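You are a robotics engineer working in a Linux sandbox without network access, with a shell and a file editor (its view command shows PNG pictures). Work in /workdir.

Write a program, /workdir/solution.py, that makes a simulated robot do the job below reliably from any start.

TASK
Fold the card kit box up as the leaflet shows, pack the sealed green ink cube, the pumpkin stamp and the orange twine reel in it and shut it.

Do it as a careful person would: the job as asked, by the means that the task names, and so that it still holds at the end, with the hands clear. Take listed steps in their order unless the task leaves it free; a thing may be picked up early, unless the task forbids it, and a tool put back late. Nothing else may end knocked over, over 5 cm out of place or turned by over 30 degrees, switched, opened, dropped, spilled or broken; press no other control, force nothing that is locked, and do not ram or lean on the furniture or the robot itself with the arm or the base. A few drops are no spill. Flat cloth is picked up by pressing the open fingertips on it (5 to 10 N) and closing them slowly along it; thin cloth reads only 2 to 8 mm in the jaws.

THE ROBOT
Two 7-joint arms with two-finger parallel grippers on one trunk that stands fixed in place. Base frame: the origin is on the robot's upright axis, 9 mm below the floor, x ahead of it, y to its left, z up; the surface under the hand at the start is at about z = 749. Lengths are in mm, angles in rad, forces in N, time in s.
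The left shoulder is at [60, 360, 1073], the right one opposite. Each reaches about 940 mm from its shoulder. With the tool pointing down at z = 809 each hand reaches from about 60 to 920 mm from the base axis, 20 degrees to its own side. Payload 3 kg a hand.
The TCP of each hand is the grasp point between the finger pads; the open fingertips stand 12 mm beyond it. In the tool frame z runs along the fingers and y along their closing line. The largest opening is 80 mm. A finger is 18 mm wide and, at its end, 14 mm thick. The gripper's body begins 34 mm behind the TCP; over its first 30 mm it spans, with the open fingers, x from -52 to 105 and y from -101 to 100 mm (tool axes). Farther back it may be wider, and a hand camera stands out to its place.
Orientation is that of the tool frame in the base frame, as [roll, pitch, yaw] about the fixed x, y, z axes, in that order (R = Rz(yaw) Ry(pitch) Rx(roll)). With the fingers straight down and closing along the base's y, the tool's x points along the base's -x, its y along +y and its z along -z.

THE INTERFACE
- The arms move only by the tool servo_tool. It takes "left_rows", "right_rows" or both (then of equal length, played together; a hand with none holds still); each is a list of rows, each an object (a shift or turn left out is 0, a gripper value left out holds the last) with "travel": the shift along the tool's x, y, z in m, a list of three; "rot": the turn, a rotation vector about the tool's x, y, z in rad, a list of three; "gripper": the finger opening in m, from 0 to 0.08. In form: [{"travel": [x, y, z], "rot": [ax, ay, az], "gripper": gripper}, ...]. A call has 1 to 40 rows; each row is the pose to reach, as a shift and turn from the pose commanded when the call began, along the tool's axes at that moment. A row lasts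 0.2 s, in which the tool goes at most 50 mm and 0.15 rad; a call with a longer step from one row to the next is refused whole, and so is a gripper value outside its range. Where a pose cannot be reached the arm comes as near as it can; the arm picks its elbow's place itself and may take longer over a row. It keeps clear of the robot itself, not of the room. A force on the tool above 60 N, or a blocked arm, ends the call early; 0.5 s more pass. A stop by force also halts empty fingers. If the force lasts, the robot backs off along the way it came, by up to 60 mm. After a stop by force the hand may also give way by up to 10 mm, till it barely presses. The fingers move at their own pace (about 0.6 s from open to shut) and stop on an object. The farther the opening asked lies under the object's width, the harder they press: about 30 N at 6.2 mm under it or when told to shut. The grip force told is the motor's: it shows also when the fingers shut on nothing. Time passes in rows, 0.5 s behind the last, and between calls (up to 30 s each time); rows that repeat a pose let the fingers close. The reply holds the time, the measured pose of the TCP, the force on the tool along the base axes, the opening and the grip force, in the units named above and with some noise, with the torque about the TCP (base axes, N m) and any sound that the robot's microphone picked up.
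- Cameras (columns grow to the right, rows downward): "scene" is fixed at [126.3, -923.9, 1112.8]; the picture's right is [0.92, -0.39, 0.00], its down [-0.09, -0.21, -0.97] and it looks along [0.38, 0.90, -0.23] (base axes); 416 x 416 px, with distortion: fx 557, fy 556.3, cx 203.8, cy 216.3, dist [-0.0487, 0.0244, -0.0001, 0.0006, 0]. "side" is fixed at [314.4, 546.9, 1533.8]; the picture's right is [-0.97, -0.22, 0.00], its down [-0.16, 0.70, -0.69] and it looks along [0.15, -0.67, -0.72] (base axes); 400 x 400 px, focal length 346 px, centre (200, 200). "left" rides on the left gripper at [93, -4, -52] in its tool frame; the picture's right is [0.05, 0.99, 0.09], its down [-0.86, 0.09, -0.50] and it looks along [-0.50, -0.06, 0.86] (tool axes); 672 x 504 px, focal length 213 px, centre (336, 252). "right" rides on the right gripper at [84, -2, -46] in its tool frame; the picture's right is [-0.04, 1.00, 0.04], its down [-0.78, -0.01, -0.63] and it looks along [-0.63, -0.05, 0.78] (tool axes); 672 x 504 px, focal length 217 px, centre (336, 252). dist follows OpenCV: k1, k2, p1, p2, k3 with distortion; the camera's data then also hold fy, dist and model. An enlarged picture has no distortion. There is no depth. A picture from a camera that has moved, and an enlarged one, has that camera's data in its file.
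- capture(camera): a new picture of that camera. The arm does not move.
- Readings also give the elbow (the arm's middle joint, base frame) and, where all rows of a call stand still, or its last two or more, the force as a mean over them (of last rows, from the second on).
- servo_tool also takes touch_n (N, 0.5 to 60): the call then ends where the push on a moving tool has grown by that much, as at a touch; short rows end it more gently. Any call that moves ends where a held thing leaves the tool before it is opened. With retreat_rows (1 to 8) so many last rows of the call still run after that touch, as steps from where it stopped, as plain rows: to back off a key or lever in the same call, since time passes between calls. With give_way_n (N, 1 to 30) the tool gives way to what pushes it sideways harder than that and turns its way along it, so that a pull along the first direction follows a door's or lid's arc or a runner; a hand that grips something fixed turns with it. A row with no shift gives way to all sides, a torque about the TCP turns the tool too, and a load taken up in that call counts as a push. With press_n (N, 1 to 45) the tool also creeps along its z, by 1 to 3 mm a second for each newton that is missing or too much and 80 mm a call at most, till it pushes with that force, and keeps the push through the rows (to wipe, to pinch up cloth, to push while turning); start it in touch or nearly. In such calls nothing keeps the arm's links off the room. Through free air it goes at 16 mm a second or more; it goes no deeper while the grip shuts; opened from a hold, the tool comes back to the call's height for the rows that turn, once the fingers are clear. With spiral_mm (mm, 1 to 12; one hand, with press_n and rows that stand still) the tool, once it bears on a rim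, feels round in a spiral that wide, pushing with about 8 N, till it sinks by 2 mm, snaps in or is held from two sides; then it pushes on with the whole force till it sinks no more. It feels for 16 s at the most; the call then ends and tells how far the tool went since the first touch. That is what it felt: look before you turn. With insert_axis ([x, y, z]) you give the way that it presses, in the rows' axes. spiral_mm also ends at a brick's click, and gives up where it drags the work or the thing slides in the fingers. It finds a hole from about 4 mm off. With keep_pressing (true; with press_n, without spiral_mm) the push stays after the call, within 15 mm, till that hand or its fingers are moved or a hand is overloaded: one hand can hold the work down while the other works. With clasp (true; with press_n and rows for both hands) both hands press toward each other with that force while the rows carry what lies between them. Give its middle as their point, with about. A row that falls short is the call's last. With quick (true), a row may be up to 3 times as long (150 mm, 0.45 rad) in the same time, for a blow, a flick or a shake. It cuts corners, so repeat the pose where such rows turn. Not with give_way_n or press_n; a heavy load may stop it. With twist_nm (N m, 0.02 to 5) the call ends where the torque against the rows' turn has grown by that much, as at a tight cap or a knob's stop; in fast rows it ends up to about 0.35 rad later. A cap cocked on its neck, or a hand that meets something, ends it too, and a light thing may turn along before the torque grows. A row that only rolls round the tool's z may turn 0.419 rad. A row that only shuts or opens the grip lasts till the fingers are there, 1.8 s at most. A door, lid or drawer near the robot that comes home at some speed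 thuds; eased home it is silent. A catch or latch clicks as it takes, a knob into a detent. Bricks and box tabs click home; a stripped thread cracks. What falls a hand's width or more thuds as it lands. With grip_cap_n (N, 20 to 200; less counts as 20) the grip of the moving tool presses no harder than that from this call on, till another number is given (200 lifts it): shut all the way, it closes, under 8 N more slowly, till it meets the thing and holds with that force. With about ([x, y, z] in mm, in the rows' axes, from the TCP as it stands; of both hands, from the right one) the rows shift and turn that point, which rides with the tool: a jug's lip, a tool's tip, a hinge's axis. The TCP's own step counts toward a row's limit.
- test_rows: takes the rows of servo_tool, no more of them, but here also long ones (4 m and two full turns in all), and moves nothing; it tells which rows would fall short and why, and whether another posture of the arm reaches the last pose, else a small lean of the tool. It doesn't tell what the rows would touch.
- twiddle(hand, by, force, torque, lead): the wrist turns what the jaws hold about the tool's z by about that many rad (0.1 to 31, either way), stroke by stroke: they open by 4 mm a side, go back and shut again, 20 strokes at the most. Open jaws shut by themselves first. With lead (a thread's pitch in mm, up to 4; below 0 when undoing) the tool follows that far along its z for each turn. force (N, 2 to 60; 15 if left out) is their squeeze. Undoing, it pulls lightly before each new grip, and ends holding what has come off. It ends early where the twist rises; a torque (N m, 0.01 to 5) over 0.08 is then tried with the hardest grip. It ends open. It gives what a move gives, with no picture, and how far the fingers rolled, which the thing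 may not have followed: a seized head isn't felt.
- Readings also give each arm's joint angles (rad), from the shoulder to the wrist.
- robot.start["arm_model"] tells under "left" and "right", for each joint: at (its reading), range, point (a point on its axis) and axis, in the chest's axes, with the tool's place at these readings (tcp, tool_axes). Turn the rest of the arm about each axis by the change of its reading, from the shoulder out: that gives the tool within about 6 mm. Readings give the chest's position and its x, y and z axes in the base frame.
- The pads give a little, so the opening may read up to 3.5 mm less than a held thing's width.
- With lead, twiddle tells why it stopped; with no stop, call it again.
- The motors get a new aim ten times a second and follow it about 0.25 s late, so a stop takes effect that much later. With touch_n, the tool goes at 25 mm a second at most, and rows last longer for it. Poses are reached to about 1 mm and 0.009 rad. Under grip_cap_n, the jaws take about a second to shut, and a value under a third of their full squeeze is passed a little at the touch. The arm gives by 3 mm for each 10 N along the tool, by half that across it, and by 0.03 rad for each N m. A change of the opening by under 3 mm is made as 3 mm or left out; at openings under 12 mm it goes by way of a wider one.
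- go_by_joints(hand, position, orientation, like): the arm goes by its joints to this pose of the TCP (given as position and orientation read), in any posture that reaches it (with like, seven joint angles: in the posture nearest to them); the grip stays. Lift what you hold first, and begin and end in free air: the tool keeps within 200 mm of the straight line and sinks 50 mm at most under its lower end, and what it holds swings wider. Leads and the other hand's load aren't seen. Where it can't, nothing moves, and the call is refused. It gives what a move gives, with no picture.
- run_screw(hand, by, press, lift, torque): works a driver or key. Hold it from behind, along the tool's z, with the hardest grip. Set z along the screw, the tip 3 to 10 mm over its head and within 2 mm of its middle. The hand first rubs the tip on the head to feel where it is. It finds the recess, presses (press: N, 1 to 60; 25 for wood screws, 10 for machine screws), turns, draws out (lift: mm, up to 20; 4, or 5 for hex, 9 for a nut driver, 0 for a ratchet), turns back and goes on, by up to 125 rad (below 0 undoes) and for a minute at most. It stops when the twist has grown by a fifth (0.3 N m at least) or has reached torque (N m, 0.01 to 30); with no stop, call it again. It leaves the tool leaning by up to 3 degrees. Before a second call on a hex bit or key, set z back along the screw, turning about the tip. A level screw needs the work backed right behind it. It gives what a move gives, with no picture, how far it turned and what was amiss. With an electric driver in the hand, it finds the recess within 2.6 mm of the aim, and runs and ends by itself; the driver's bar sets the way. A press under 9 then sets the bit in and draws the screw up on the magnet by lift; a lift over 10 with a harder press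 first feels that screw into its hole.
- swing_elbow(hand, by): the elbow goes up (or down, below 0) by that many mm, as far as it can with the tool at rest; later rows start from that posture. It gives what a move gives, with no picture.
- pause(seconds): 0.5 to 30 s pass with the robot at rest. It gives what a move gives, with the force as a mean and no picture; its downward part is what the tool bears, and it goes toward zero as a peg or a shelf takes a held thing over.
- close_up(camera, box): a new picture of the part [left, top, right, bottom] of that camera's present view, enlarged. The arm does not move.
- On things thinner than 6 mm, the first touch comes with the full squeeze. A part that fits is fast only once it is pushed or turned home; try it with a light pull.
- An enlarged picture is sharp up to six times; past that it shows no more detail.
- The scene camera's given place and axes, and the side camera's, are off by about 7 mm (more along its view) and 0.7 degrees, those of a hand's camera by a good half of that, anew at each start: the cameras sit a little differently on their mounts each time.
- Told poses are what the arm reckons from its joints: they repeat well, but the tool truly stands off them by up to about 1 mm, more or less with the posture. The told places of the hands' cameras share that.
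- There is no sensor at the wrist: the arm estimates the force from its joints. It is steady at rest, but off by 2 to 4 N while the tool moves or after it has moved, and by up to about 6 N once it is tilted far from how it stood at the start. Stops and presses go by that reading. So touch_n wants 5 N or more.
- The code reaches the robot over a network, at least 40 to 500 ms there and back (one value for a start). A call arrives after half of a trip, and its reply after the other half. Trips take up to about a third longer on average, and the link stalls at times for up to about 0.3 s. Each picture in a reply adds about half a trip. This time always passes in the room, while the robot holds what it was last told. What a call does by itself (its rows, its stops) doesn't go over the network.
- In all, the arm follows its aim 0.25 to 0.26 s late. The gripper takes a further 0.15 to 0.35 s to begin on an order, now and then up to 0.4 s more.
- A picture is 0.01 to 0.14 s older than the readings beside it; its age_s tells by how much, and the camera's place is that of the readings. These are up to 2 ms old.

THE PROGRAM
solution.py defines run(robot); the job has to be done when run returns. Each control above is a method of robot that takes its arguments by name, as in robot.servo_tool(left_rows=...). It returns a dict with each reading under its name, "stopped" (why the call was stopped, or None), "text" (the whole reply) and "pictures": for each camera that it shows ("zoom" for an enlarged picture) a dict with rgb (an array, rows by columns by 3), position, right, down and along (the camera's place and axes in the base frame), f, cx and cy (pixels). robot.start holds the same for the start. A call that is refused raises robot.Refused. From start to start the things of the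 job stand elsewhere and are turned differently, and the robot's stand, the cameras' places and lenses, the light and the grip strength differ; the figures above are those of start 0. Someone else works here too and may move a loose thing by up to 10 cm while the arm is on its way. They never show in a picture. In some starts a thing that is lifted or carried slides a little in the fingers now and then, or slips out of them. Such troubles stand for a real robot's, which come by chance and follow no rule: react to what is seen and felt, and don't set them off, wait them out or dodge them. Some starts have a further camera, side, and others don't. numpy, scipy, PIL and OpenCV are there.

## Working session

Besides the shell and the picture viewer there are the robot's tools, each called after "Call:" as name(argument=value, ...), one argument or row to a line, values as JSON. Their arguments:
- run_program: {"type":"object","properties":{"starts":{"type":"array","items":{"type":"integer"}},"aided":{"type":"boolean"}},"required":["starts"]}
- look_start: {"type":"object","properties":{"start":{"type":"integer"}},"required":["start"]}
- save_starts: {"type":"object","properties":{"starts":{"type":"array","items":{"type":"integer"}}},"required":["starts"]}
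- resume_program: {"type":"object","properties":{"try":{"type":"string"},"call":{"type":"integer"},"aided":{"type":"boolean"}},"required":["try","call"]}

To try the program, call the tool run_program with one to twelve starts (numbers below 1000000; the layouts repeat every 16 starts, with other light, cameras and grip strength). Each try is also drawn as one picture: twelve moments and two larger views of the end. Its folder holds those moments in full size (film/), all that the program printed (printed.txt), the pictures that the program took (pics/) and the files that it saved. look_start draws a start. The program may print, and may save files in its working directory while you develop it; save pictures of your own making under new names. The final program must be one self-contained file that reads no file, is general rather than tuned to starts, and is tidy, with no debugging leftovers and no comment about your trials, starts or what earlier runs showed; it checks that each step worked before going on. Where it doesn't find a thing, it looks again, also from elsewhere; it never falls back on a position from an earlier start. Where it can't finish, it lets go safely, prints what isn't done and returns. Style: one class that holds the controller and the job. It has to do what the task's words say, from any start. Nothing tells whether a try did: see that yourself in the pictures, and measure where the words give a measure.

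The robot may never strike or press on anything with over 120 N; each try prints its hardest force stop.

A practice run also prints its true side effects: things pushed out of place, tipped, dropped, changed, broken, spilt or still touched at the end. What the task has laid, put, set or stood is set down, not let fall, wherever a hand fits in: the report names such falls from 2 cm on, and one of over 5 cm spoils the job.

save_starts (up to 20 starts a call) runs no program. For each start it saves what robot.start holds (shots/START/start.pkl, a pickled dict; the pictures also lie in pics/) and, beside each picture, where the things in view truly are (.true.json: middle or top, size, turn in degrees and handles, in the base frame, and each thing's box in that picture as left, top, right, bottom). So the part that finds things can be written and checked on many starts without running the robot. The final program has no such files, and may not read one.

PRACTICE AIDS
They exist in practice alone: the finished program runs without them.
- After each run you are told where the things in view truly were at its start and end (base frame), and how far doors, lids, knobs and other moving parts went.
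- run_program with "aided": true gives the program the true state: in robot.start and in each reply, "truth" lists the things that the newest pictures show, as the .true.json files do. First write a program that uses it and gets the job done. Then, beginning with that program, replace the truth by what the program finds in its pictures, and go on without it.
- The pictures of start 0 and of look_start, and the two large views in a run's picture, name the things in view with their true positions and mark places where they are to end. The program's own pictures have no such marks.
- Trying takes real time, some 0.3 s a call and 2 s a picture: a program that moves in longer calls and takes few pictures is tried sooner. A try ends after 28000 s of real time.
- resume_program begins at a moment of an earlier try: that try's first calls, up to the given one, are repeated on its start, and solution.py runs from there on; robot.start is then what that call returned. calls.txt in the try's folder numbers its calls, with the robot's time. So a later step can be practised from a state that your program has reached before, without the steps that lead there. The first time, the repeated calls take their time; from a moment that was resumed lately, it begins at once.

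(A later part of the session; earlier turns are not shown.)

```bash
        if self.lid_opening() > 35:
            raise RuntimeError('the lid sprang open again')

    def tuck_flap(self):
        """Square the box between the hands, guide the flap behind the wall and press the lid."""
        def back(v, z):
            return at((0, v, z), outward(LEFT, 12), 80, x=-8.75)

        def front(v, z):
            return at((0, v, z), outward(RIGHT, 12), 70, x=-8.75)

        self.move([back(110, 80), back(80, 15)], [front(-95, 70), front(-82, 28)])
        self.move([back(74, 15)], [front(-64, 28)], speed=40)
        self.move([back(72, 15)], [front(-60, 28)], speed=20)
        self.origin += rz(self.yaw) @ (0, 6, 0)
        self.go(RIGHT, front(-72, 28), front(-72, 53), front(-54, 53), speed=60)
        self.go(RIGHT, front(-54, 41), speed=40)
        self.go(LEFT, back(75, 20), back(75, 70), self.on_lid(90, 60, 58, 25))
        for lid in (70, 76, 82):
            self.go(LEFT, self.on_lid(90, lid, 58, 25), speed=20)
            if self.force(LEFT)[2] > 22:
                raise RuntimeError('the flap came down on the front wall')
        self.release(RIGHT, self.shifted(RIGHT, 0, -40, 22))
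        self.go(LEFT, self.on_lid(90, 94, 58, 25), speed=20, rest=5)
        self.release(LEFT)
        self.folds.update({'back wall': 90, 'flap': 90})
        self.stand_by({'lid': 90, 'far wing': 88, 'near wing': 88})

    def shut(self):
        if self.lid_opening() > 35:
            self.lower_lid()
        self.tuck_flap()
        for k in SIDE:
            self.require(f'{SIDE[k]} wing', 70)
        if self.lid_opening() > 4:
            raise RuntimeError('the lid does not lie flush')

E
cat > src/8main.py <<'E'
    # ------------------------------------------------------------------ the job

    def let_go(self):
        """Set down what is held, open the fingers and lift both hands."""
        for hand in (RIGHT, LEFT):
            self.aim[hand] = self.measured(hand)
            if self.state[f'{hand}_gripper_force'] > 10 and self.gap(hand) < 60:
                if self.gap(hand) > 19:
                    self.go(hand, self.shifted(hand, dz=10 - self.pose(hand)[0][2]), touch_n=6)
                self.go(hand, self.shifted(hand, gap=self.gap(hand) + 18), rest=3)
            self.release(hand)
        self.move(**{hand: [self.shifted(hand, dz=max(110 - self.pose(hand)[0][2], 1))]
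                     for hand in END}, speed=80)

    def attempt(self, step, *arguments):
        """Do a step; after a setback let go, look afresh and try again."""
        for setbacks in range(5):
            try:
                if setbacks:
                    self.let_go()
                    if step != self.lay_out:
                        self.stand_by({name: angle for name, angle in self.folds.items()
                                       if name in CREASES and name not in self.locked})
                step(*arguments)
                return True
            except (RuntimeError, self.robot.Refused) as setback:
                print(f'{step.__name__}: {setback}')
        return False

    def steps(self):
        return [('laying the blank out', self.lay_out),
                ('folding the near side up', self.fold_side, -1),
                ('folding the far side up', self.fold_side, 1),
                ('folding the back ears in', self.fold_ears, LEFT),
                ('folding the front ears in', self.fold_ears, RIGHT),
                ('folding and locking the front wall', self.fold_front),
                ('squaring the back ears', self.tuck_back_ears),
                ('folding the back wall', self.crease_back_wall),
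                ('folding the wings and the flap', self.fold_lid_rims),
                ('raising the lid', self.raise_lid),
                *((f'packing the {name}', self.pack, name) for name in (CUBE, STAMP, REEL)),
                ('shutting the box', self.shut)]

    def run(self):
        steps = self.steps()
        while steps and self.attempt(*steps[0][1:]):
            del steps[0]
        if not steps:
            print('The box is folded, packed and shut.')
            return
        try:
            self.let_go()
        except (RuntimeError, self.robot.Refused) as setback:
            print(f'let_go: {setback}')
        print('Not done: ' + ', '.join(step[0] for step in steps) + '.')


def run(robot):
    KitBoxJob(robot).run()
E
sed -i "s/^PANELS = pattern()/PANELS = pattern()\nCREASES = [name for name in PANELS if name != 'floor' and 'tab' not in name]/" src/0head.py
cat > src/harness.py <<'E'


# ---- development harness
import sys,json,pickle,base64,traceback,time
np.set_printoptions(precision=1,suppress=True,linewidth=250)
SH={'right side':'Rs','left side':'Ls','right front ear':'Rfe','left front ear':'Lfe','right back ear':'Rbe','left back ear':'Lbe','front wall':'fw','wall top':'wt','inner wall':'iw','back wall':'bw','lid':'lid','right lid wing':'Rw','left lid wing':'Lw','lid flap':'fl'}
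MINE={k:k.replace('right','far').replace('left','near').replace('lid ','') for k in SH}
class Done(BaseException): pass
class Proxy:
    def __init__(s,r): s.r=r; s.start=r.start; s.Refused=r.Refused; s.n=0; s.T={}; s.last={}; s.f=open('log.txt','w'); s.st={}; s.el=0; s.see(r.start)
    def see(s,r):
        for t in r.get('truth') or []: s.T[t['name']]=t
        s.fresh={t['name'] for t in r.get('truth') or []}
    def out(s,o): s.f.write(' '.join(o.replace('[ ','[').split()).replace(' ]',']')+'\n'); s.f.flush()
    def ang(s):
        o=[]
        for k,n in SH.items():
            t=s.T.get('card kit box '+k)
            if t and abs(t['now']-s.last.get(n,0))>1.5: o.append(f"{n}={t['now']:.0f}"); s.last[n]=t['now']
        for k in('card kit box','sealed green ink cube','pumpkin stamp','orange twine reel','kit goods tray','kit box leaflet'):
            t=s.T.get(k)
            if t:
                b=np.r_[t['centre'],t['yaw'],t['tilt']]
                if abs(b-s.last.get(k,0)).max()>1.5: o.append(k.split()[-1]+str(b.astype(int))); s.last[k]=b
        return '| '+' '.join(o)
    def __getattr__(s,name):
        def call(**k):
            st=[f for f in traceback.extract_stack()[:-1] if hasattr(KitBoxJob,f.name) and f.name not in('go','move','run','attempt','snap')]
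            tag=f'{st[-1].name}:{st[-1].lineno}' if st else '-'
            try: r=getattr(s.r,name)(**k)
            except s.Refused as e: s.out(f'! refused {tag} {e}'); raise
            s.n+=1; s.see(r); j=s.job
            if name=='capture':
                s.st[s.n]=dict(state={a:b for a,b in j.state.items() if a.startswith(('left_','right_'))},job=j.dump(),T=dict(s.T),tag=tag,cam=k['camera'],pos=list(r['pictures'][k['camera']]['position'])); return r
            old=j.state; j.state=r; o=f'{s.n} {tag}'
            for h in END:
                if h+'_rows' in k or k.get('hand')==h: o+=f" {h[0]}{j.pose(h,1)[0]} F{np.round(j.force(h)).astype(int)} g{j.gap(h)} w{r[h+'_joint angles'][4]:.1f}"
            j.state=old; s.el=max(s.el,r['left_elbow'][1])
            s.out(o+' '+s.ang())
            for l in r['text'].split('\n'):
                if not l.startswith(('stops so','t:','left_','right_','chest','left joints','right joints','truth')) and 'was asked' not in l: s.out('! '+l[:170])
            return r
        return call
class Dev(KitBoxJob):
    def dump(s): return base64.b64encode(pickle.dumps({k:v for k,v in s.__dict__.items() if k not in('robot','state','saved')})).decode()
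    def check(s,tag):
        T=s.robot.T; t=T.get('card kit box'); o=f'~ {tag} q{s.q:.2f}'
        o+=f" err{vec(*s.origin[:2],s.yaw)-(*t['centre'][:2],t['yaw'])}"+'?'*('card kit box' not in s.robot.fresh) if t else f' at{s.origin} {s.yaw:.1f}'
        for k,n in SH.items():
            t=T.get('card kit box '+k); a=s.folds[MINE[k]]
            if t and abs(a-t['now'])>5: o+=f" {n}={a:.0f}/{t['now']:.0f}"+'?'*(t['name'] not in s.robot.fresh)
            elif not t and a and MINE[k] not in s.locked: o+=f' {n}={a:.0f}'
        s.robot.out(o)
    def fit(s,*a,**k): r=super().fit(*a,**k); s.q=r[1]; return r
    def locate(s,*a,**k):
        try: super().locate(*a,**k)
        finally: s.check('locate')
    def calibrate(s,v): q=super().calibrate(v); s.check(f'calib z{s.origin[2]:.1f} {s.mount[LEFT]} {s.mount[RIGHT]}'); return q
    def plan_pushes(s,g): p=super().plan_pushes(g); s.robot.out(f'~ plan {g} {[(a[0],a[1],a[4],int(b)) for a,b in p]}'); return p
    def search_goods(s,v):
        g=super().search_goods(v)
        for n,x in g.items():
            t=[t for k,t in s.robot.T.items() if k.endswith(n)]
            s.robot.out(f"~ {n} {x-np.r_[t[0]['centre'][:2],t[0]['yaw'],t[0]['size'][:2],t[0]['foot_top_z'][1]-s.origin[2]] if t else x}")
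        return g
    def steps(s): return super().steps()[FIRST:]
    def attempt(s,step,*a):
        i=[x[1:] for x in KitBoxJob.steps(s)].index((step,*a)); s.saved[i]=(s.robot.n,s.dump(),dict(s.robot.T))
        s.robot.out(f"# {i} {step.__name__}{a} call {s.robot.n} t{s.state['t']:.0f} elbow{s.robot.el:.0f}"); s.robot.el=0
        if i>LAST: raise Done
        s.fails=0; return super().attempt(step,*a)
def run(robot):
    global print
    p=Proxy(robot); p.job=j=Dev(p); j.saved={}; real=print
    def print(x):
        p.out('! '+x); real(x); j.fails+=1
        if j.fails>FAILS:
            for c in('scene','left','right'): p.capture(camera=c)
            raise Done
    if RESUME: p.n=RESUME[0]; j.__dict__.update(pickle.loads(base64.b64decode(RESUME[1]))); p.T={**RESUME[2],**p.T}
    try: j.run()
    except Done: pass
    finally: p.out(f"# end t{j.state['t']:.0f} elbow{p.el:.0f}"); json.dump(dict(steps=j.saved,pics=p.st),open('states.json','w'))
E
cat > mk <<'E'
#!/usr/bin/env python3
"""mk final | mk [last=N] [fails=N] [from=RUN_startS:STEP]"""
import sys,glob,json,subprocess
a=dict(x.partition('=')[::2] for x in sys.argv[1:])
s=''.join(open(f).read() for f in sorted(glob.glob('/workdir/src/[0-8]*.py')))
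if 'final' not in a:
    res,first=None,0
    if 'from' in a:
        r,first=a['from'].split(':'); res=json.load(open(f'/workdir/runs/{r}/states.json'))['steps'][first]; print('resume',r,'call',res[0])
    s+=open('/workdir/src/harness.py').read()+f"FIRST,LAST,FAILS={first},{a.get('last',99)},{a.get('fails',1)}\nRESUME={res!r}\n"
open('/workdir/solution.py','w').write(s); compile(s,'s','exec')
subprocess.run('python3 /workdir/tmp/dry.py 2>&1 | tail -14',shell=True)
E
chmod +x mk
cat > tmp/dry.py <<'E'
"""dry run against a fake robot; vision stubbed"""
from off import *
import hand,traceback
Rot=Rotation
class Fake:
    class Refused(Exception): pass
    def __init__(s): s.start=pickle.load(open('/workdir/shots/1/start.pkl','rb')); s.st=dict(s.start); s.t=0; s.n=0
    def rep(s,**k): s.n+=1; return dict(s.st,**{**dict(text='heard: click, click',stopped=None),**k})
    def servo_tool(s,**k):
        W=[]; names=[f.name for f in traceback.extract_stack()]
        for h in END:
            R=Rot.from_euler('xyz',s.st[h+'_orientation']); n=len(k.get('left_rows') or k['right_rows'])
            W.append([(s.st[h+'_position']+R.apply(x['travel'])*1000,(R*Rot.from_rotvec(x['rot'])).as_matrix()) for x in k.get(h+'_rows',[dict(travel=[0,0,0],rot=[0,0,0])]*n)])
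        g=[hand.gap(*a,*b) if np.linalg.norm(a[0]-b[0])<260 else 99 for a,b in zip(*W)]
        if min(g)<6: print('CLOSE %.0f row %d/%d'%(min(g),np.argmin(g),n),[(f.name,f.lineno) for f in traceback.extract_stack() if f.filename=='<string>' and f.name not in('run','go','move','attempt')])
        for h,w in zip(END,W):
            if h+'_rows' in k:
                r=k[h+'_rows']; s.st[h+'_position']=list(w[-1][0]); s.st[h+'_orientation']=list(Rot.from_matrix(w[-1][1]).as_euler('xyz'))
                P=np.array([[0,0,0]]+[x['travel'] for x in r]); Q=Rot.from_rotvec([[0,0,0]]+[x['rot'] for x in r])
                assert np.linalg.norm(np.diff(P,axis=0),axis=1).max()<=.05 and (Q[:-1].inv()*Q[1:]).magnitude().max()<=.15,'step too long'
                assert all(0<=x.get('gripper',0)<=.08 for x in r); json.dumps(r)
                s.st[h+'_finger_gap']=34
        s.t+=n*.2+.7
        return s.rep(text='as much as was asked',stopped='x') if 'touch_n' in k and 'pick' not in names else s.rep()
    def go_by_joints(s,hand,position,orientation,like=None):
        if like is None: print('no ik',hand,position)
        s.st[hand+'_position']=position; s.st[hand+'_orientation']=orientation; s.t+=2; return s.rep()
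    def capture(s,camera): return s.rep()
class Dry(KitBoxJob):
    def locate(s,expected=None,hands=END): s.folds.update(expected or {})
    def calibrate(s,v): return 1
    def search_blank(s,v): s.origin[:2]=460,200; s.yaw=10; return True
    def search_tray(s,v): s.tray=vec(489,-88,-98); return True
    def map_table(s,v): s.clearance={k:np.full(GRID.shape[:2],500.) for k in('tray','tall','rim')}
    def search_goods(s,v): return {n:vec(400+80*i,-100,20,*SIZES[n]) for i,n in enumerate(SIZES)}
    def fit_good(s,n,v,*a): return v,1
r=Fake(); Dry(r).run(); print('dry: %.0f s, %d calls'%(r.t,r.n))
E
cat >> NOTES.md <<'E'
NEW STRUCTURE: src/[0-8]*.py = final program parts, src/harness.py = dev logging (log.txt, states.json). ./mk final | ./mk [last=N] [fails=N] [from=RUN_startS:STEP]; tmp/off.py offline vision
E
./mk last=4
cat > tmp/t5.py <<'E'
from off import *
for d in sorted(glob.glob('runs/067_*')):
    T=truth(d); S=json.load(open(d+'/states.json')); fs=sorted(glob.glob(d+'/pics/0*[th].png'))[2:]; t=T['card kit box']
    j=mkjob(); vs=[view(j,f,S) for f in fs]
    j.search_blank(vs[:2]); j.origin[2]=z=t['foot_top_z'][0]; j.calibrate(vs); j.search_tray(vs[:2]); j.map_table(vs[:2])
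    t0=time.time(); g=j.search_goods(vs[5:7]); o=d[-2:]+' %.1f'%(time.time()-t0)
    for n,x in g.items():
        t=[t for k,t in T.items() if k.endswith(n)][0]; e=x-np.r_[t['centre'][:2],t['yaw'],t['size'][:2],t['foot_top_z'][1]-z]; e[2]=wrap(e[2],90)*(n!=REEL)
        y,q=j.fit_good(n,x,(4,4,6,.1,.1,.1),vs[7:]); o+=f' {n[-4:]}{np.round(e).astype(int)} q{q:.1f} {j.choose_grip(n,g)[0]}'
    print(' '.join(o.split()))
E
python3 tmp/t5.py
```

```text
CLOSE 3 row 0/1 [('fold_lid_rims', 1033), ('fold_wing', 1016), ('pry', 790)]
CLOSE 3 row 0/1 [('fold_lid_rims', 1033), ('fold_wing', 1016), ('pry', 790)]
CLOSE 4 row 0/8 [('fold_lid_rims', 1033), ('fold_wing', 1016), ('pry', 795)]
CLOSE 5 row 1/10 [('fold_lid_rims', 1033), ('fold_wing', 1020)]
CLOSE 4 row 1/2 [('fold_lid_rims', 1033), ('fold_wing', 1016), ('pry', 783), ('feel', 289)]
CLOSE 4 row 1/2 [('fold_lid_rims', 1033), ('fold_wing', 1016), ('pry', 786)]
CLOSE 2 row 1/2 [('fold_lid_rims', 1033), ('fold_wing', 1016), ('pry', 790)]
CLOSE 1 row 0/1 [('fold_lid_rims', 1033), ('fold_wing', 1016), ('pry', 790)]
CLOSE 2 row 0/1 [('fold_lid_rims', 1033), ('fold_wing', 1016), ('pry', 790)]
CLOSE 2 row 0/8 [('fold_lid_rims', 1033), ('fold_wing', 1016), ('pry', 795)]
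CLOSE 4 row 1/2 [('fold_lid_rims', 1033), ('fold_wing', 1016), ('pry', 796)]
CLOSE 3 row 1/10 [('fold_lid_rims', 1033), ('fold_wing', 1020)]
The box is folded, packed and shut.
dry: 533 s, 327 calls
16 0.4 cube[ 0 0 0 -1 0 -1] q1.0 180 tamp[ 0 0 0 -11 11 -4] q1.0 270 reel[ 0 -1 0 0 0 0] q1.0 240
18 0.4 cube[ 0 0 0 -1 -3 0] q1.0 270 tamp[ 1 0 1 0 1 -1] q1.0 180
19 0.4 cube[ 0 -1 0 -2 -1 -1] q1.0 270 tamp[ -1 0 1 -12 10 -4] q1.0 90
20 0.4 cube[ 0 1 1 -1 0 -4] q1.0 270 tamp[ 1 -1 0 -12 11 -3] q1.0 90
21 0.4 cube[-1 0 0 0 -1 -3] q1.0 270 tamp[ 1 0 0 1 0 -2] q0.8 180
22 0.5 cube[-1 -2 1 1 1 -5] q0.9 270 tamp[ 1 -1 1 2 1 -6] q1.0 180
24 0.4 cube[-1 0 0 -1 0 -2] q1.0 180 tamp[ 1 0 0 0 0 -2] q0.8 180
25 0.4 cube[-1 0 0 -1 0 -3] q1.0 270 tamp[ 0 0 0 -11 12 -4] q1.0 90
27 0.4 cube[ 1 -1 -1 0 1 -1] q1.0 270 tamp[ 1 0 0 -12 11 0] q1.0 90 reel[ 1 0 0 0 1 -2] q0.8 150
28 0.3 cube[ 0 0 -1 -3 -2 0] q1.0 270 tamp[ 1 0 0 0 1 -4] q1.0 180
29 0.4 cube[ 1 -1 -1 -1 -1 -3] q0.9 270 tamp[ 1 0 0 -11 12 -6] q0.9 90 reel[ 0 -1 0 2 1 -4] q0.7 240
30 0.3 cube[ 0 -2 0 -1 -1 -2] q1.0 180 tamp[-1 -1 0 1 1 -5] q1.0 180
```

```bash
cd /workdir; ls; wc -l src/*; cat mk; cat src/0head.py src/1motion.py
```

```text
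__pycache__
dev
mk
pics
runs
shots
solution.py
src
start0
tmp
  143 src/0head.py
  163 src/1motion.py
  277 src/2vision.py
  173 src/3slide.py
  312 src/4fold.py
  124 src/5pack.py
   88 src/6shut.py
   59 src/8main.py
   83 src/harness.py
 1422 total
#!/usr/bin/env python3
"""mk final | mk [last=N] [fails=N] [from=RUN_startS:STEP]"""
import sys,glob,json,subprocess
a=dict(x.partition('=')[::2] for x in sys.argv[1:])
s=''.join(open(f).read() for f in sorted(glob.glob('/workdir/src/[0-8]*.py')))
if 'final' not in a:
    res,first=None,0
    if 'from' in a:
        r,first=a['from'].split(':'); res=json.load(open(f'/workdir/runs/{r}/states.json'))['steps'][first]; print('resume',r,'call',res[0])
    s+=open('/workdir/src/harness.py').read()+f"FIRST,LAST,FAILS={first},{a.get('last',99)},{a.get('fails',1)}\nRESUME={res!r}\n"
open('/workdir/solution.py','w').write(s); compile(s,'s','exec')
subprocess.run('python3 /workdir/tmp/dry.py 2>&1 | tail -14',shell=True)
"""Fold the card kit box as its leaflet shows, pack the three goods in it and shut it.

Lengths are in mm, angles in degrees, forces in N.  Waypoints are (TCP, tool axes, finger gap)
in the box's frame: its origin lies on the table under the middle of the box's floor, v points
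to the lid, u to the side that is far from the robot once the blank lies at its work place.
The right hand then works at the front of the box and the left hand at its back.
"""
import cv2
import numpy as np
from scipy.spatial.transform import Rotation

LEFT, RIGHT = 'left', 'right'
END = {LEFT: 1, RIGHT: -1}
SIDE = {1: 'far', -1: 'near'}
CARD = 3.0


def vec(*values):
    return np.array(values, float)


def cos(angle):
    return np.cos(np.radians(angle))


def sin(angle):
    return np.sin(np.radians(angle))


def wrap(angle, period=360):
    return (angle + period / 2) % period - period / 2


def rx(a):
    return np.array([[1, 0, 0], [0, cos(a), -sin(a)], [0, sin(a), cos(a)]])


def ry(a):
    return np.array([[cos(a), 0, sin(a)], [0, 1, 0], [-sin(a), 0, cos(a)]])


def rz(a):
    return np.array([[cos(a), -sin(a), 0], [sin(a), cos(a), 0], [0, 0, 1]])


def facing(azimuth, lean_to=0, lean=0):
    """Tool axes, fingers down, camera toward azimuth, the wrist leaning toward lean_to."""
    return rz(lean_to) @ ry(lean) @ rz(azimuth - lean_to) @ np.diag([1.0, -1.0, -1.0])


def outward(hand, lean):
    """Tool axes with the camera and the wrist's lean toward the hand's own end of the box."""
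    return facing(90 * END[hand], 90 * END[hand], lean)


def at(point, axes, gap=None, x=0, y=0, z=12):
    """The waypoint that brings the tool's point (x, y, z), by default the tips, to a point."""
    return vec(*point) - axes @ vec(x, y, z), axes, gap


def rectangle(u0, u1, v0, v1):
    return [(u0, v0), (u1, v0), (u1, v1), (u0, v1)]


def mirrored(half):
    return half + [(-u, v) for u, v in reversed(half)]


def prism(outline, low, high, cuts=1):
    """Points round the foot and the top of an upright prism, each edge cut into pieces."""
    corners = np.array(outline, float)
    ring = np.linspace(corners, np.roll(corners, -1, 0), cuts, endpoint=False).reshape(-1, 2)
    return np.vstack([np.c_[ring, np.full(len(ring), z)] for z in (low, high)])


def pattern():
    """The blank's panels: the parent, a point on the crease, its direction, the rim's points."""
    panels = {
        'floor': (None, (0, 0), (1, 0), rectangle(-76.5, 76.5, -66.5, 66)),
        'front wall': ('floor', (0, -66.5), (-1, 0), rectangle(-78.5, 78.5, -108.5, -66.5)),
        'wall top': ('front wall', (0, -107.5), (-1, 0), rectangle(-74.5, 74.5, -114.5, -107.5)),
        'inner wall': ('wall top', (0, -114.5), (-1, 0), mirrored([(74, -114.5), (71, -154.5)])),
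        'back wall': ('floor', (0, 66), (1, 0), rectangle(-77, 77, 66, 108.5)),
        'lid': ('back wall', (0, 107), (1, 0), rectangle(-73.5, 73.5, 107, 231)),
        'flap': ('lid', (0, 230.5), (1, 0), mirrored([(67.5, 230.5), (55.5, 263.5)])),
    }
    for k, name in SIDE.items():
        halves = {
            'side': ('floor', (76.5, 0), (0, -k), rectangle(76.5, 118, -64, 64)),
            'front ear': (f'{name} side', (0, -63.5), (-1, 0),
                          [(80, -63.5), (116, -63.5), (116, -96), (106, -117), (80, -117)]),
            'back ear': (f'{name} side', (0, 63.5), (1, 0),
                         [(80, 63.5), (116, 63.5), (116, 91), (106, 112), (80, 112)]),
            'tab': ('inner wall', (0, -154.5), (-1, 0), rectangle(26, 58, -157.5, -154)),
            'wing': ('lid', (73.5, 0), (0, -k), [(73.5, 114.5), (82, 118), (93, 129.5),
                                                 (105.3, 150.5), (105.3, 212), (73.5, 224)]),
        }
        for part, (parent, (u, v), axis, outline) in halves.items():
            panels[f'{name} {part}'] = (parent, (k * u, v), axis, [(k * a, b) for a, b in outline])
    return {name: (*panel[:3], prism(panel[3], 0, CARD, 4)) for name, panel in panels.items()}


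PANELS = pattern()
CREASES = [name for name in PANELS if name != 'floor' and 'tab' not in name]
TRAY = prism(rectangle(-57, 57, -121, 121), 0, 0)
CELL = 4
GRID = np.dstack(np.meshgrid(np.arange(100, 1150, CELL), np.arange(-650, 900, CELL),
                             indexing='ij')).astype(float)

# Two-finger pushes on the flat blank's rim: u, v, direction, finger gap, and the lever of the
# push about the blank's centroid, which decides how sharply the blank turns as it slides.
CENTROID, GYRATION = 47j, 118
PUSHES = [(k * u, v, 90 + k * (direction - 90), gap, k * lever) for k in SIDE
          for u, v, direction, gap, lever in (
              (117, 35, 181, 80, 0), (117, -42, 179, 80, -112), (118, 0, 180, 80, -50),
              (105.3, 181, 180, 30, 134), (0, -157.5, 90, 80, 0), (0, -157.5, 90, 80, 28),
              (0, 263.5, 270, 76, 0), (0, 263.5, 270, 76, 28))]

# The goods' usual length, width and height, and their places in the box: u, v, hand azimuth.
CUBE, STAMP, REEL = 'ink cube', 'stamp', 'twine reel'
SIZES = {STAMP: (44, 32, 24), CUBE: (32, 32, 22), REEL: (38, 38, 26)}
PLACES = {STAMP: (0, 14, (270,)), CUBE: (-41, -3, (180, 360)), REEL: (42, -3, (180, 360))}


class KitBoxJob:
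    """The controller for both arms and the job that it does."""

    def __init__(self, robot):
        self.robot = robot
        self.state = robot.start
        self.arm_model = robot.start['arm_model']
        self.aim = {hand: self.measured(hand) for hand in END}
        self.origin = vec(0, 0, 740)
        self.yaw = 0.0
        self.folds = dict.fromkeys(PANELS, 0.0)
        self.locked = {}
        self.packed = set()
        self.clicks = 0
        self.white = {}
        self.mount = {hand: np.zeros(6) for hand in END}
        self.tray = None
        self.clearance = {}

    # ------------------------------------------------------------------ moving

    def measured(self, hand):
        axes = Rotation.from_euler('xyz', self.state[f'{hand}_orientation']).as_matrix()
        return vec(*self.state[f'{hand}_position']), axes

    def pose(self, hand, measured=False):
        """A hand's commanded or measured pose in the box's frame."""
        position, axes = self.measured(hand) if measured else self.aim[hand]
        return rz(-self.yaw) @ (position - self.origin), rz(-self.yaw) @ axes

    def in_base(self, waypoint):
        return self.origin + rz(self.yaw) @ waypoint[0], rz(self.yaw) @ waypoint[1]

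    def over(self, x, y, height, azimuth, gap=None):
        """The waypoint with the fingertips straight over a base-frame spot on the table."""
        spot = rz(-self.yaw) @ vec(x - self.origin[0], y - self.origin[1], height)
        return at(spot, facing(azimuth - self.yaw), gap)

    def shifted(self, hand, du=0, dv=0, dz=0, gap=None):
        position, axes = self.pose(hand)
        return position + (du, dv, dz), axes, gap

    def force(self, hand):
        return rz(-self.yaw) @ self.state[f'{hand}_wrist_force']

    def gap(self, hand):
        return self.state[f'{hand}_finger_gap']

    def interpolate(self, waypoints, speed):
        """Base-frame poses, one for each row; the hands reach their waypoints together."""
        paths = {hand: [(*self.aim[hand], None)] for hand in waypoints}
        for i in range(max(map(len, waypoints.values()))):
            legs = []
            for hand, points in waypoints.items():
                point = points[min(i, len(points) - 1)]
                position, axes = self.in_base(point)
                begin, turned, _ = paths[hand][-1]
                turn = Rotation.from_matrix(turned.T @ axes).as_rotvec()
                legs.append((hand, begin, turned, position - begin, turn, point[2]))
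            count = 1 + int(max(max(np.linalg.norm(leg[3]) / (speed * 0.2),
                                    np.linalg.norm(leg[4]) / 0.14) for leg in legs))
            for hand, begin, turned, shift, turn, gap in legs:
                for share in np.arange(1, count + 1) / count:
                    axes = turned @ Rotation.from_rotvec(turn * share).as_matrix()
                    paths[hand].append((begin + shift * share, axes, gap))
        return {hand: path[1:] for hand, path in paths.items()}

    def move(self, left=(), right=(), speed=200, rest=0, **options):
        """Lead the hands through their waypoints.  Tells whether a touch ended the move."""
        waypoints = {hand: points for hand, points in ((LEFT, left), (RIGHT, right)) if points}
        paths = {hand: path + path[-1:] * rest
                 for hand, path in self.interpolate(waypoints, speed).items()}
        for first in range(0, max(map(len, paths.values())), 40):
            for hand, path in paths.items():
                begin, turned = self.aim[hand]
                options[f'{hand}_rows'] = rows = []
                for position, axes, gap in path[first:first + 40]:
                    rows.append({'travel': list(turned.T @ (position - begin) / 1000),
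                                 'rot': list(Rotation.from_matrix(turned.T @ axes).as_rotvec())})
                    if gap is not None:
                        rows[-1]['gripper'] = gap / 1000
                    self.aim[hand] = position, axes
            self.state = self.robot.servo_tool(**options)
            text = self.state['text']
            self.clicks += text.partition('heard:')[2].split('\n')[0].count('click')
            if self.state['stopped'] or 'out of reach' in text:
                self.aim = {hand: self.measured(hand) for hand in END}
                if 'as much as was asked' in text:
                    return True
                raise RuntimeError(self.state['stopped'] or 'a pose was out of reach')
        return False

    def go(self, hand, *waypoints, **options):
        return self.move(**{hand: waypoints}, **options)

    def kinematics(self, hand, joints):
        """The TCP, the tool's axes and the Jacobian for seven joint angles."""
        model = self.arm_model[hand]
        turn, shift, lines = np.eye(3), vec(*self.state['chest position']), []
        for axis, point, angle in zip(np.array(model['axis']), np.array(model['point']),
                                      joints - model['at']):
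            lines.append((turn @ axis, turn @ point + shift))
            step = Rotation.from_rotvec(axis * angle).as_matrix()
            turn, shift = turn @ step, shift + turn @ (point - step @ point)
        tcp = turn @ model['tcp'] + shift
        jacobian = np.array([np.r_[np.cross(a, tcp - p) / 300, a] for a, p in lines]).T
        return tcp, turn @ np.transpose(model['tool_axes']), jacobian

    def posture_for(self, hand, position, axes, roll):
        """Joint angles that reach a pose with the forearm rolled so far, or None."""
        low, high = np.transpose(self.arm_model[hand]['range'])
        for wrist in (-0.8, -2.6, 1.0):
            joints = vec(0, 0.8, 0.6, 2, roll, 0.6, wrist)
            for _ in range(60):
                tcp, turned, jacobian = self.kinematics(hand, joints)
                miss = np.r_[(position - tcp) / 300,
                             Rotation.from_matrix(axes @ turned.T).as_rotvec()]
                if np.linalg.norm(miss) < 1e-3:
                    return joints
                jacobian[:, 4] = 0
                step = jacobian.T @ np.linalg.solve(jacobian @ jacobian.T + 1e-4 * np.eye(6), miss)
                joints = np.clip(joints + step * min(1, 0.4 / abs(step).max()), low, high)
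        return None

    def travel(self, hand, waypoint, roll=-0.9):
        """Go through free air by the joints, ending with the elbow out, clear of the other arm."""
        position, axes = self.in_base(waypoint)
        posture = {}
        for share in (1, 0.7, 0.4):
            joints = self.posture_for(hand, position, axes, roll * share)
            if joints is not None:
                posture['like'] = list(joints)
                break
        self.state = self.robot.go_by_joints(
            hand=hand, position=list(position),
            orientation=list(Rotation.from_matrix(axes).as_euler('xyz')), **posture)
        self.aim[hand] = position, axes
        if self.state['stopped']:
            self.aim = {hand: self.measured(hand) for hand in END}
            raise RuntimeError(self.state['stopped'])

    def press(self, hand, waypoint, newtons):
        """Press straight down with a force, at the waypoint where the fingertips just touch."""
        position, axes, gap = waypoint
        self.go(hand, (position + (0, 0, 8), axes, gap))
        wanted = self.force(hand) + (0, 0, newtons)
        inward = rz(-self.yaw) @ (vec(*self.arm_model[hand]['point'][0]) - self.origin) - position
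        inward = vec(*inward[:2], 0) / np.linalg.norm(inward[:2])
        self.go(hand, waypoint, (position + newtons * (0.1 * inward - (0, 0, 0.4)), axes, gap),
                speed=40)
        excess = self.force(hand) - wanted
        if np.linalg.norm(excess) > 4:
            mend = excess * (0.2, 0.2, 0.45) - 0.1 * inward * excess[2]
            self.go(hand, self.shifted(hand, *np.clip(mend, -8, 8)), speed=40)

    def release(self, hand, *onward):
        """Take a hand's push off without dragging what it holds, lift it and go on."""
        position, axes = self.pose(hand, measured=True)[0], self.pose(hand)[1]
        self.go(hand, (position, axes, None), (position + (0, 0, 8), axes, None), speed=60)
        if onward:
            self.go(hand, *onward)

    def feel(self, hand, waypoint, depth=1.5):
        """Lower the fingers a little past a waypoint; gives how far over it they came to rest."""
        self.go(hand, (waypoint[0] - (0, 0, depth), *waypoint[1:]), speed=30)
        return self.pose(hand, measured=True)[0][2] - waypoint[0][2]

    def stand_by(self, expected=None):
        """Lift the hands to their look-outs before and behind the box, and look at it."""
        lookouts = {LEFT: at((0, 235, 150), outward(LEFT, 0), 80),
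                    RIGHT: at((0, -75, 120), outward(RIGHT, 5), 80)}
        self.move(**{hand: [point] for hand, point in lookouts.items()}, speed=240)
        for hand, point in lookouts.items():
            self.aim[hand] = self.measured(hand)
            if not -1.3 < self.state[f'{hand}_joint angles'][4] < -0.6:
                self.travel(hand, point)
        self.locate(expected)

    def require(self, name, low, high=180):
        if not low <= self.folds[name] <= high:
            raise RuntimeError(f'the {name} stands at {self.folds[name]:.0f} degrees')
```

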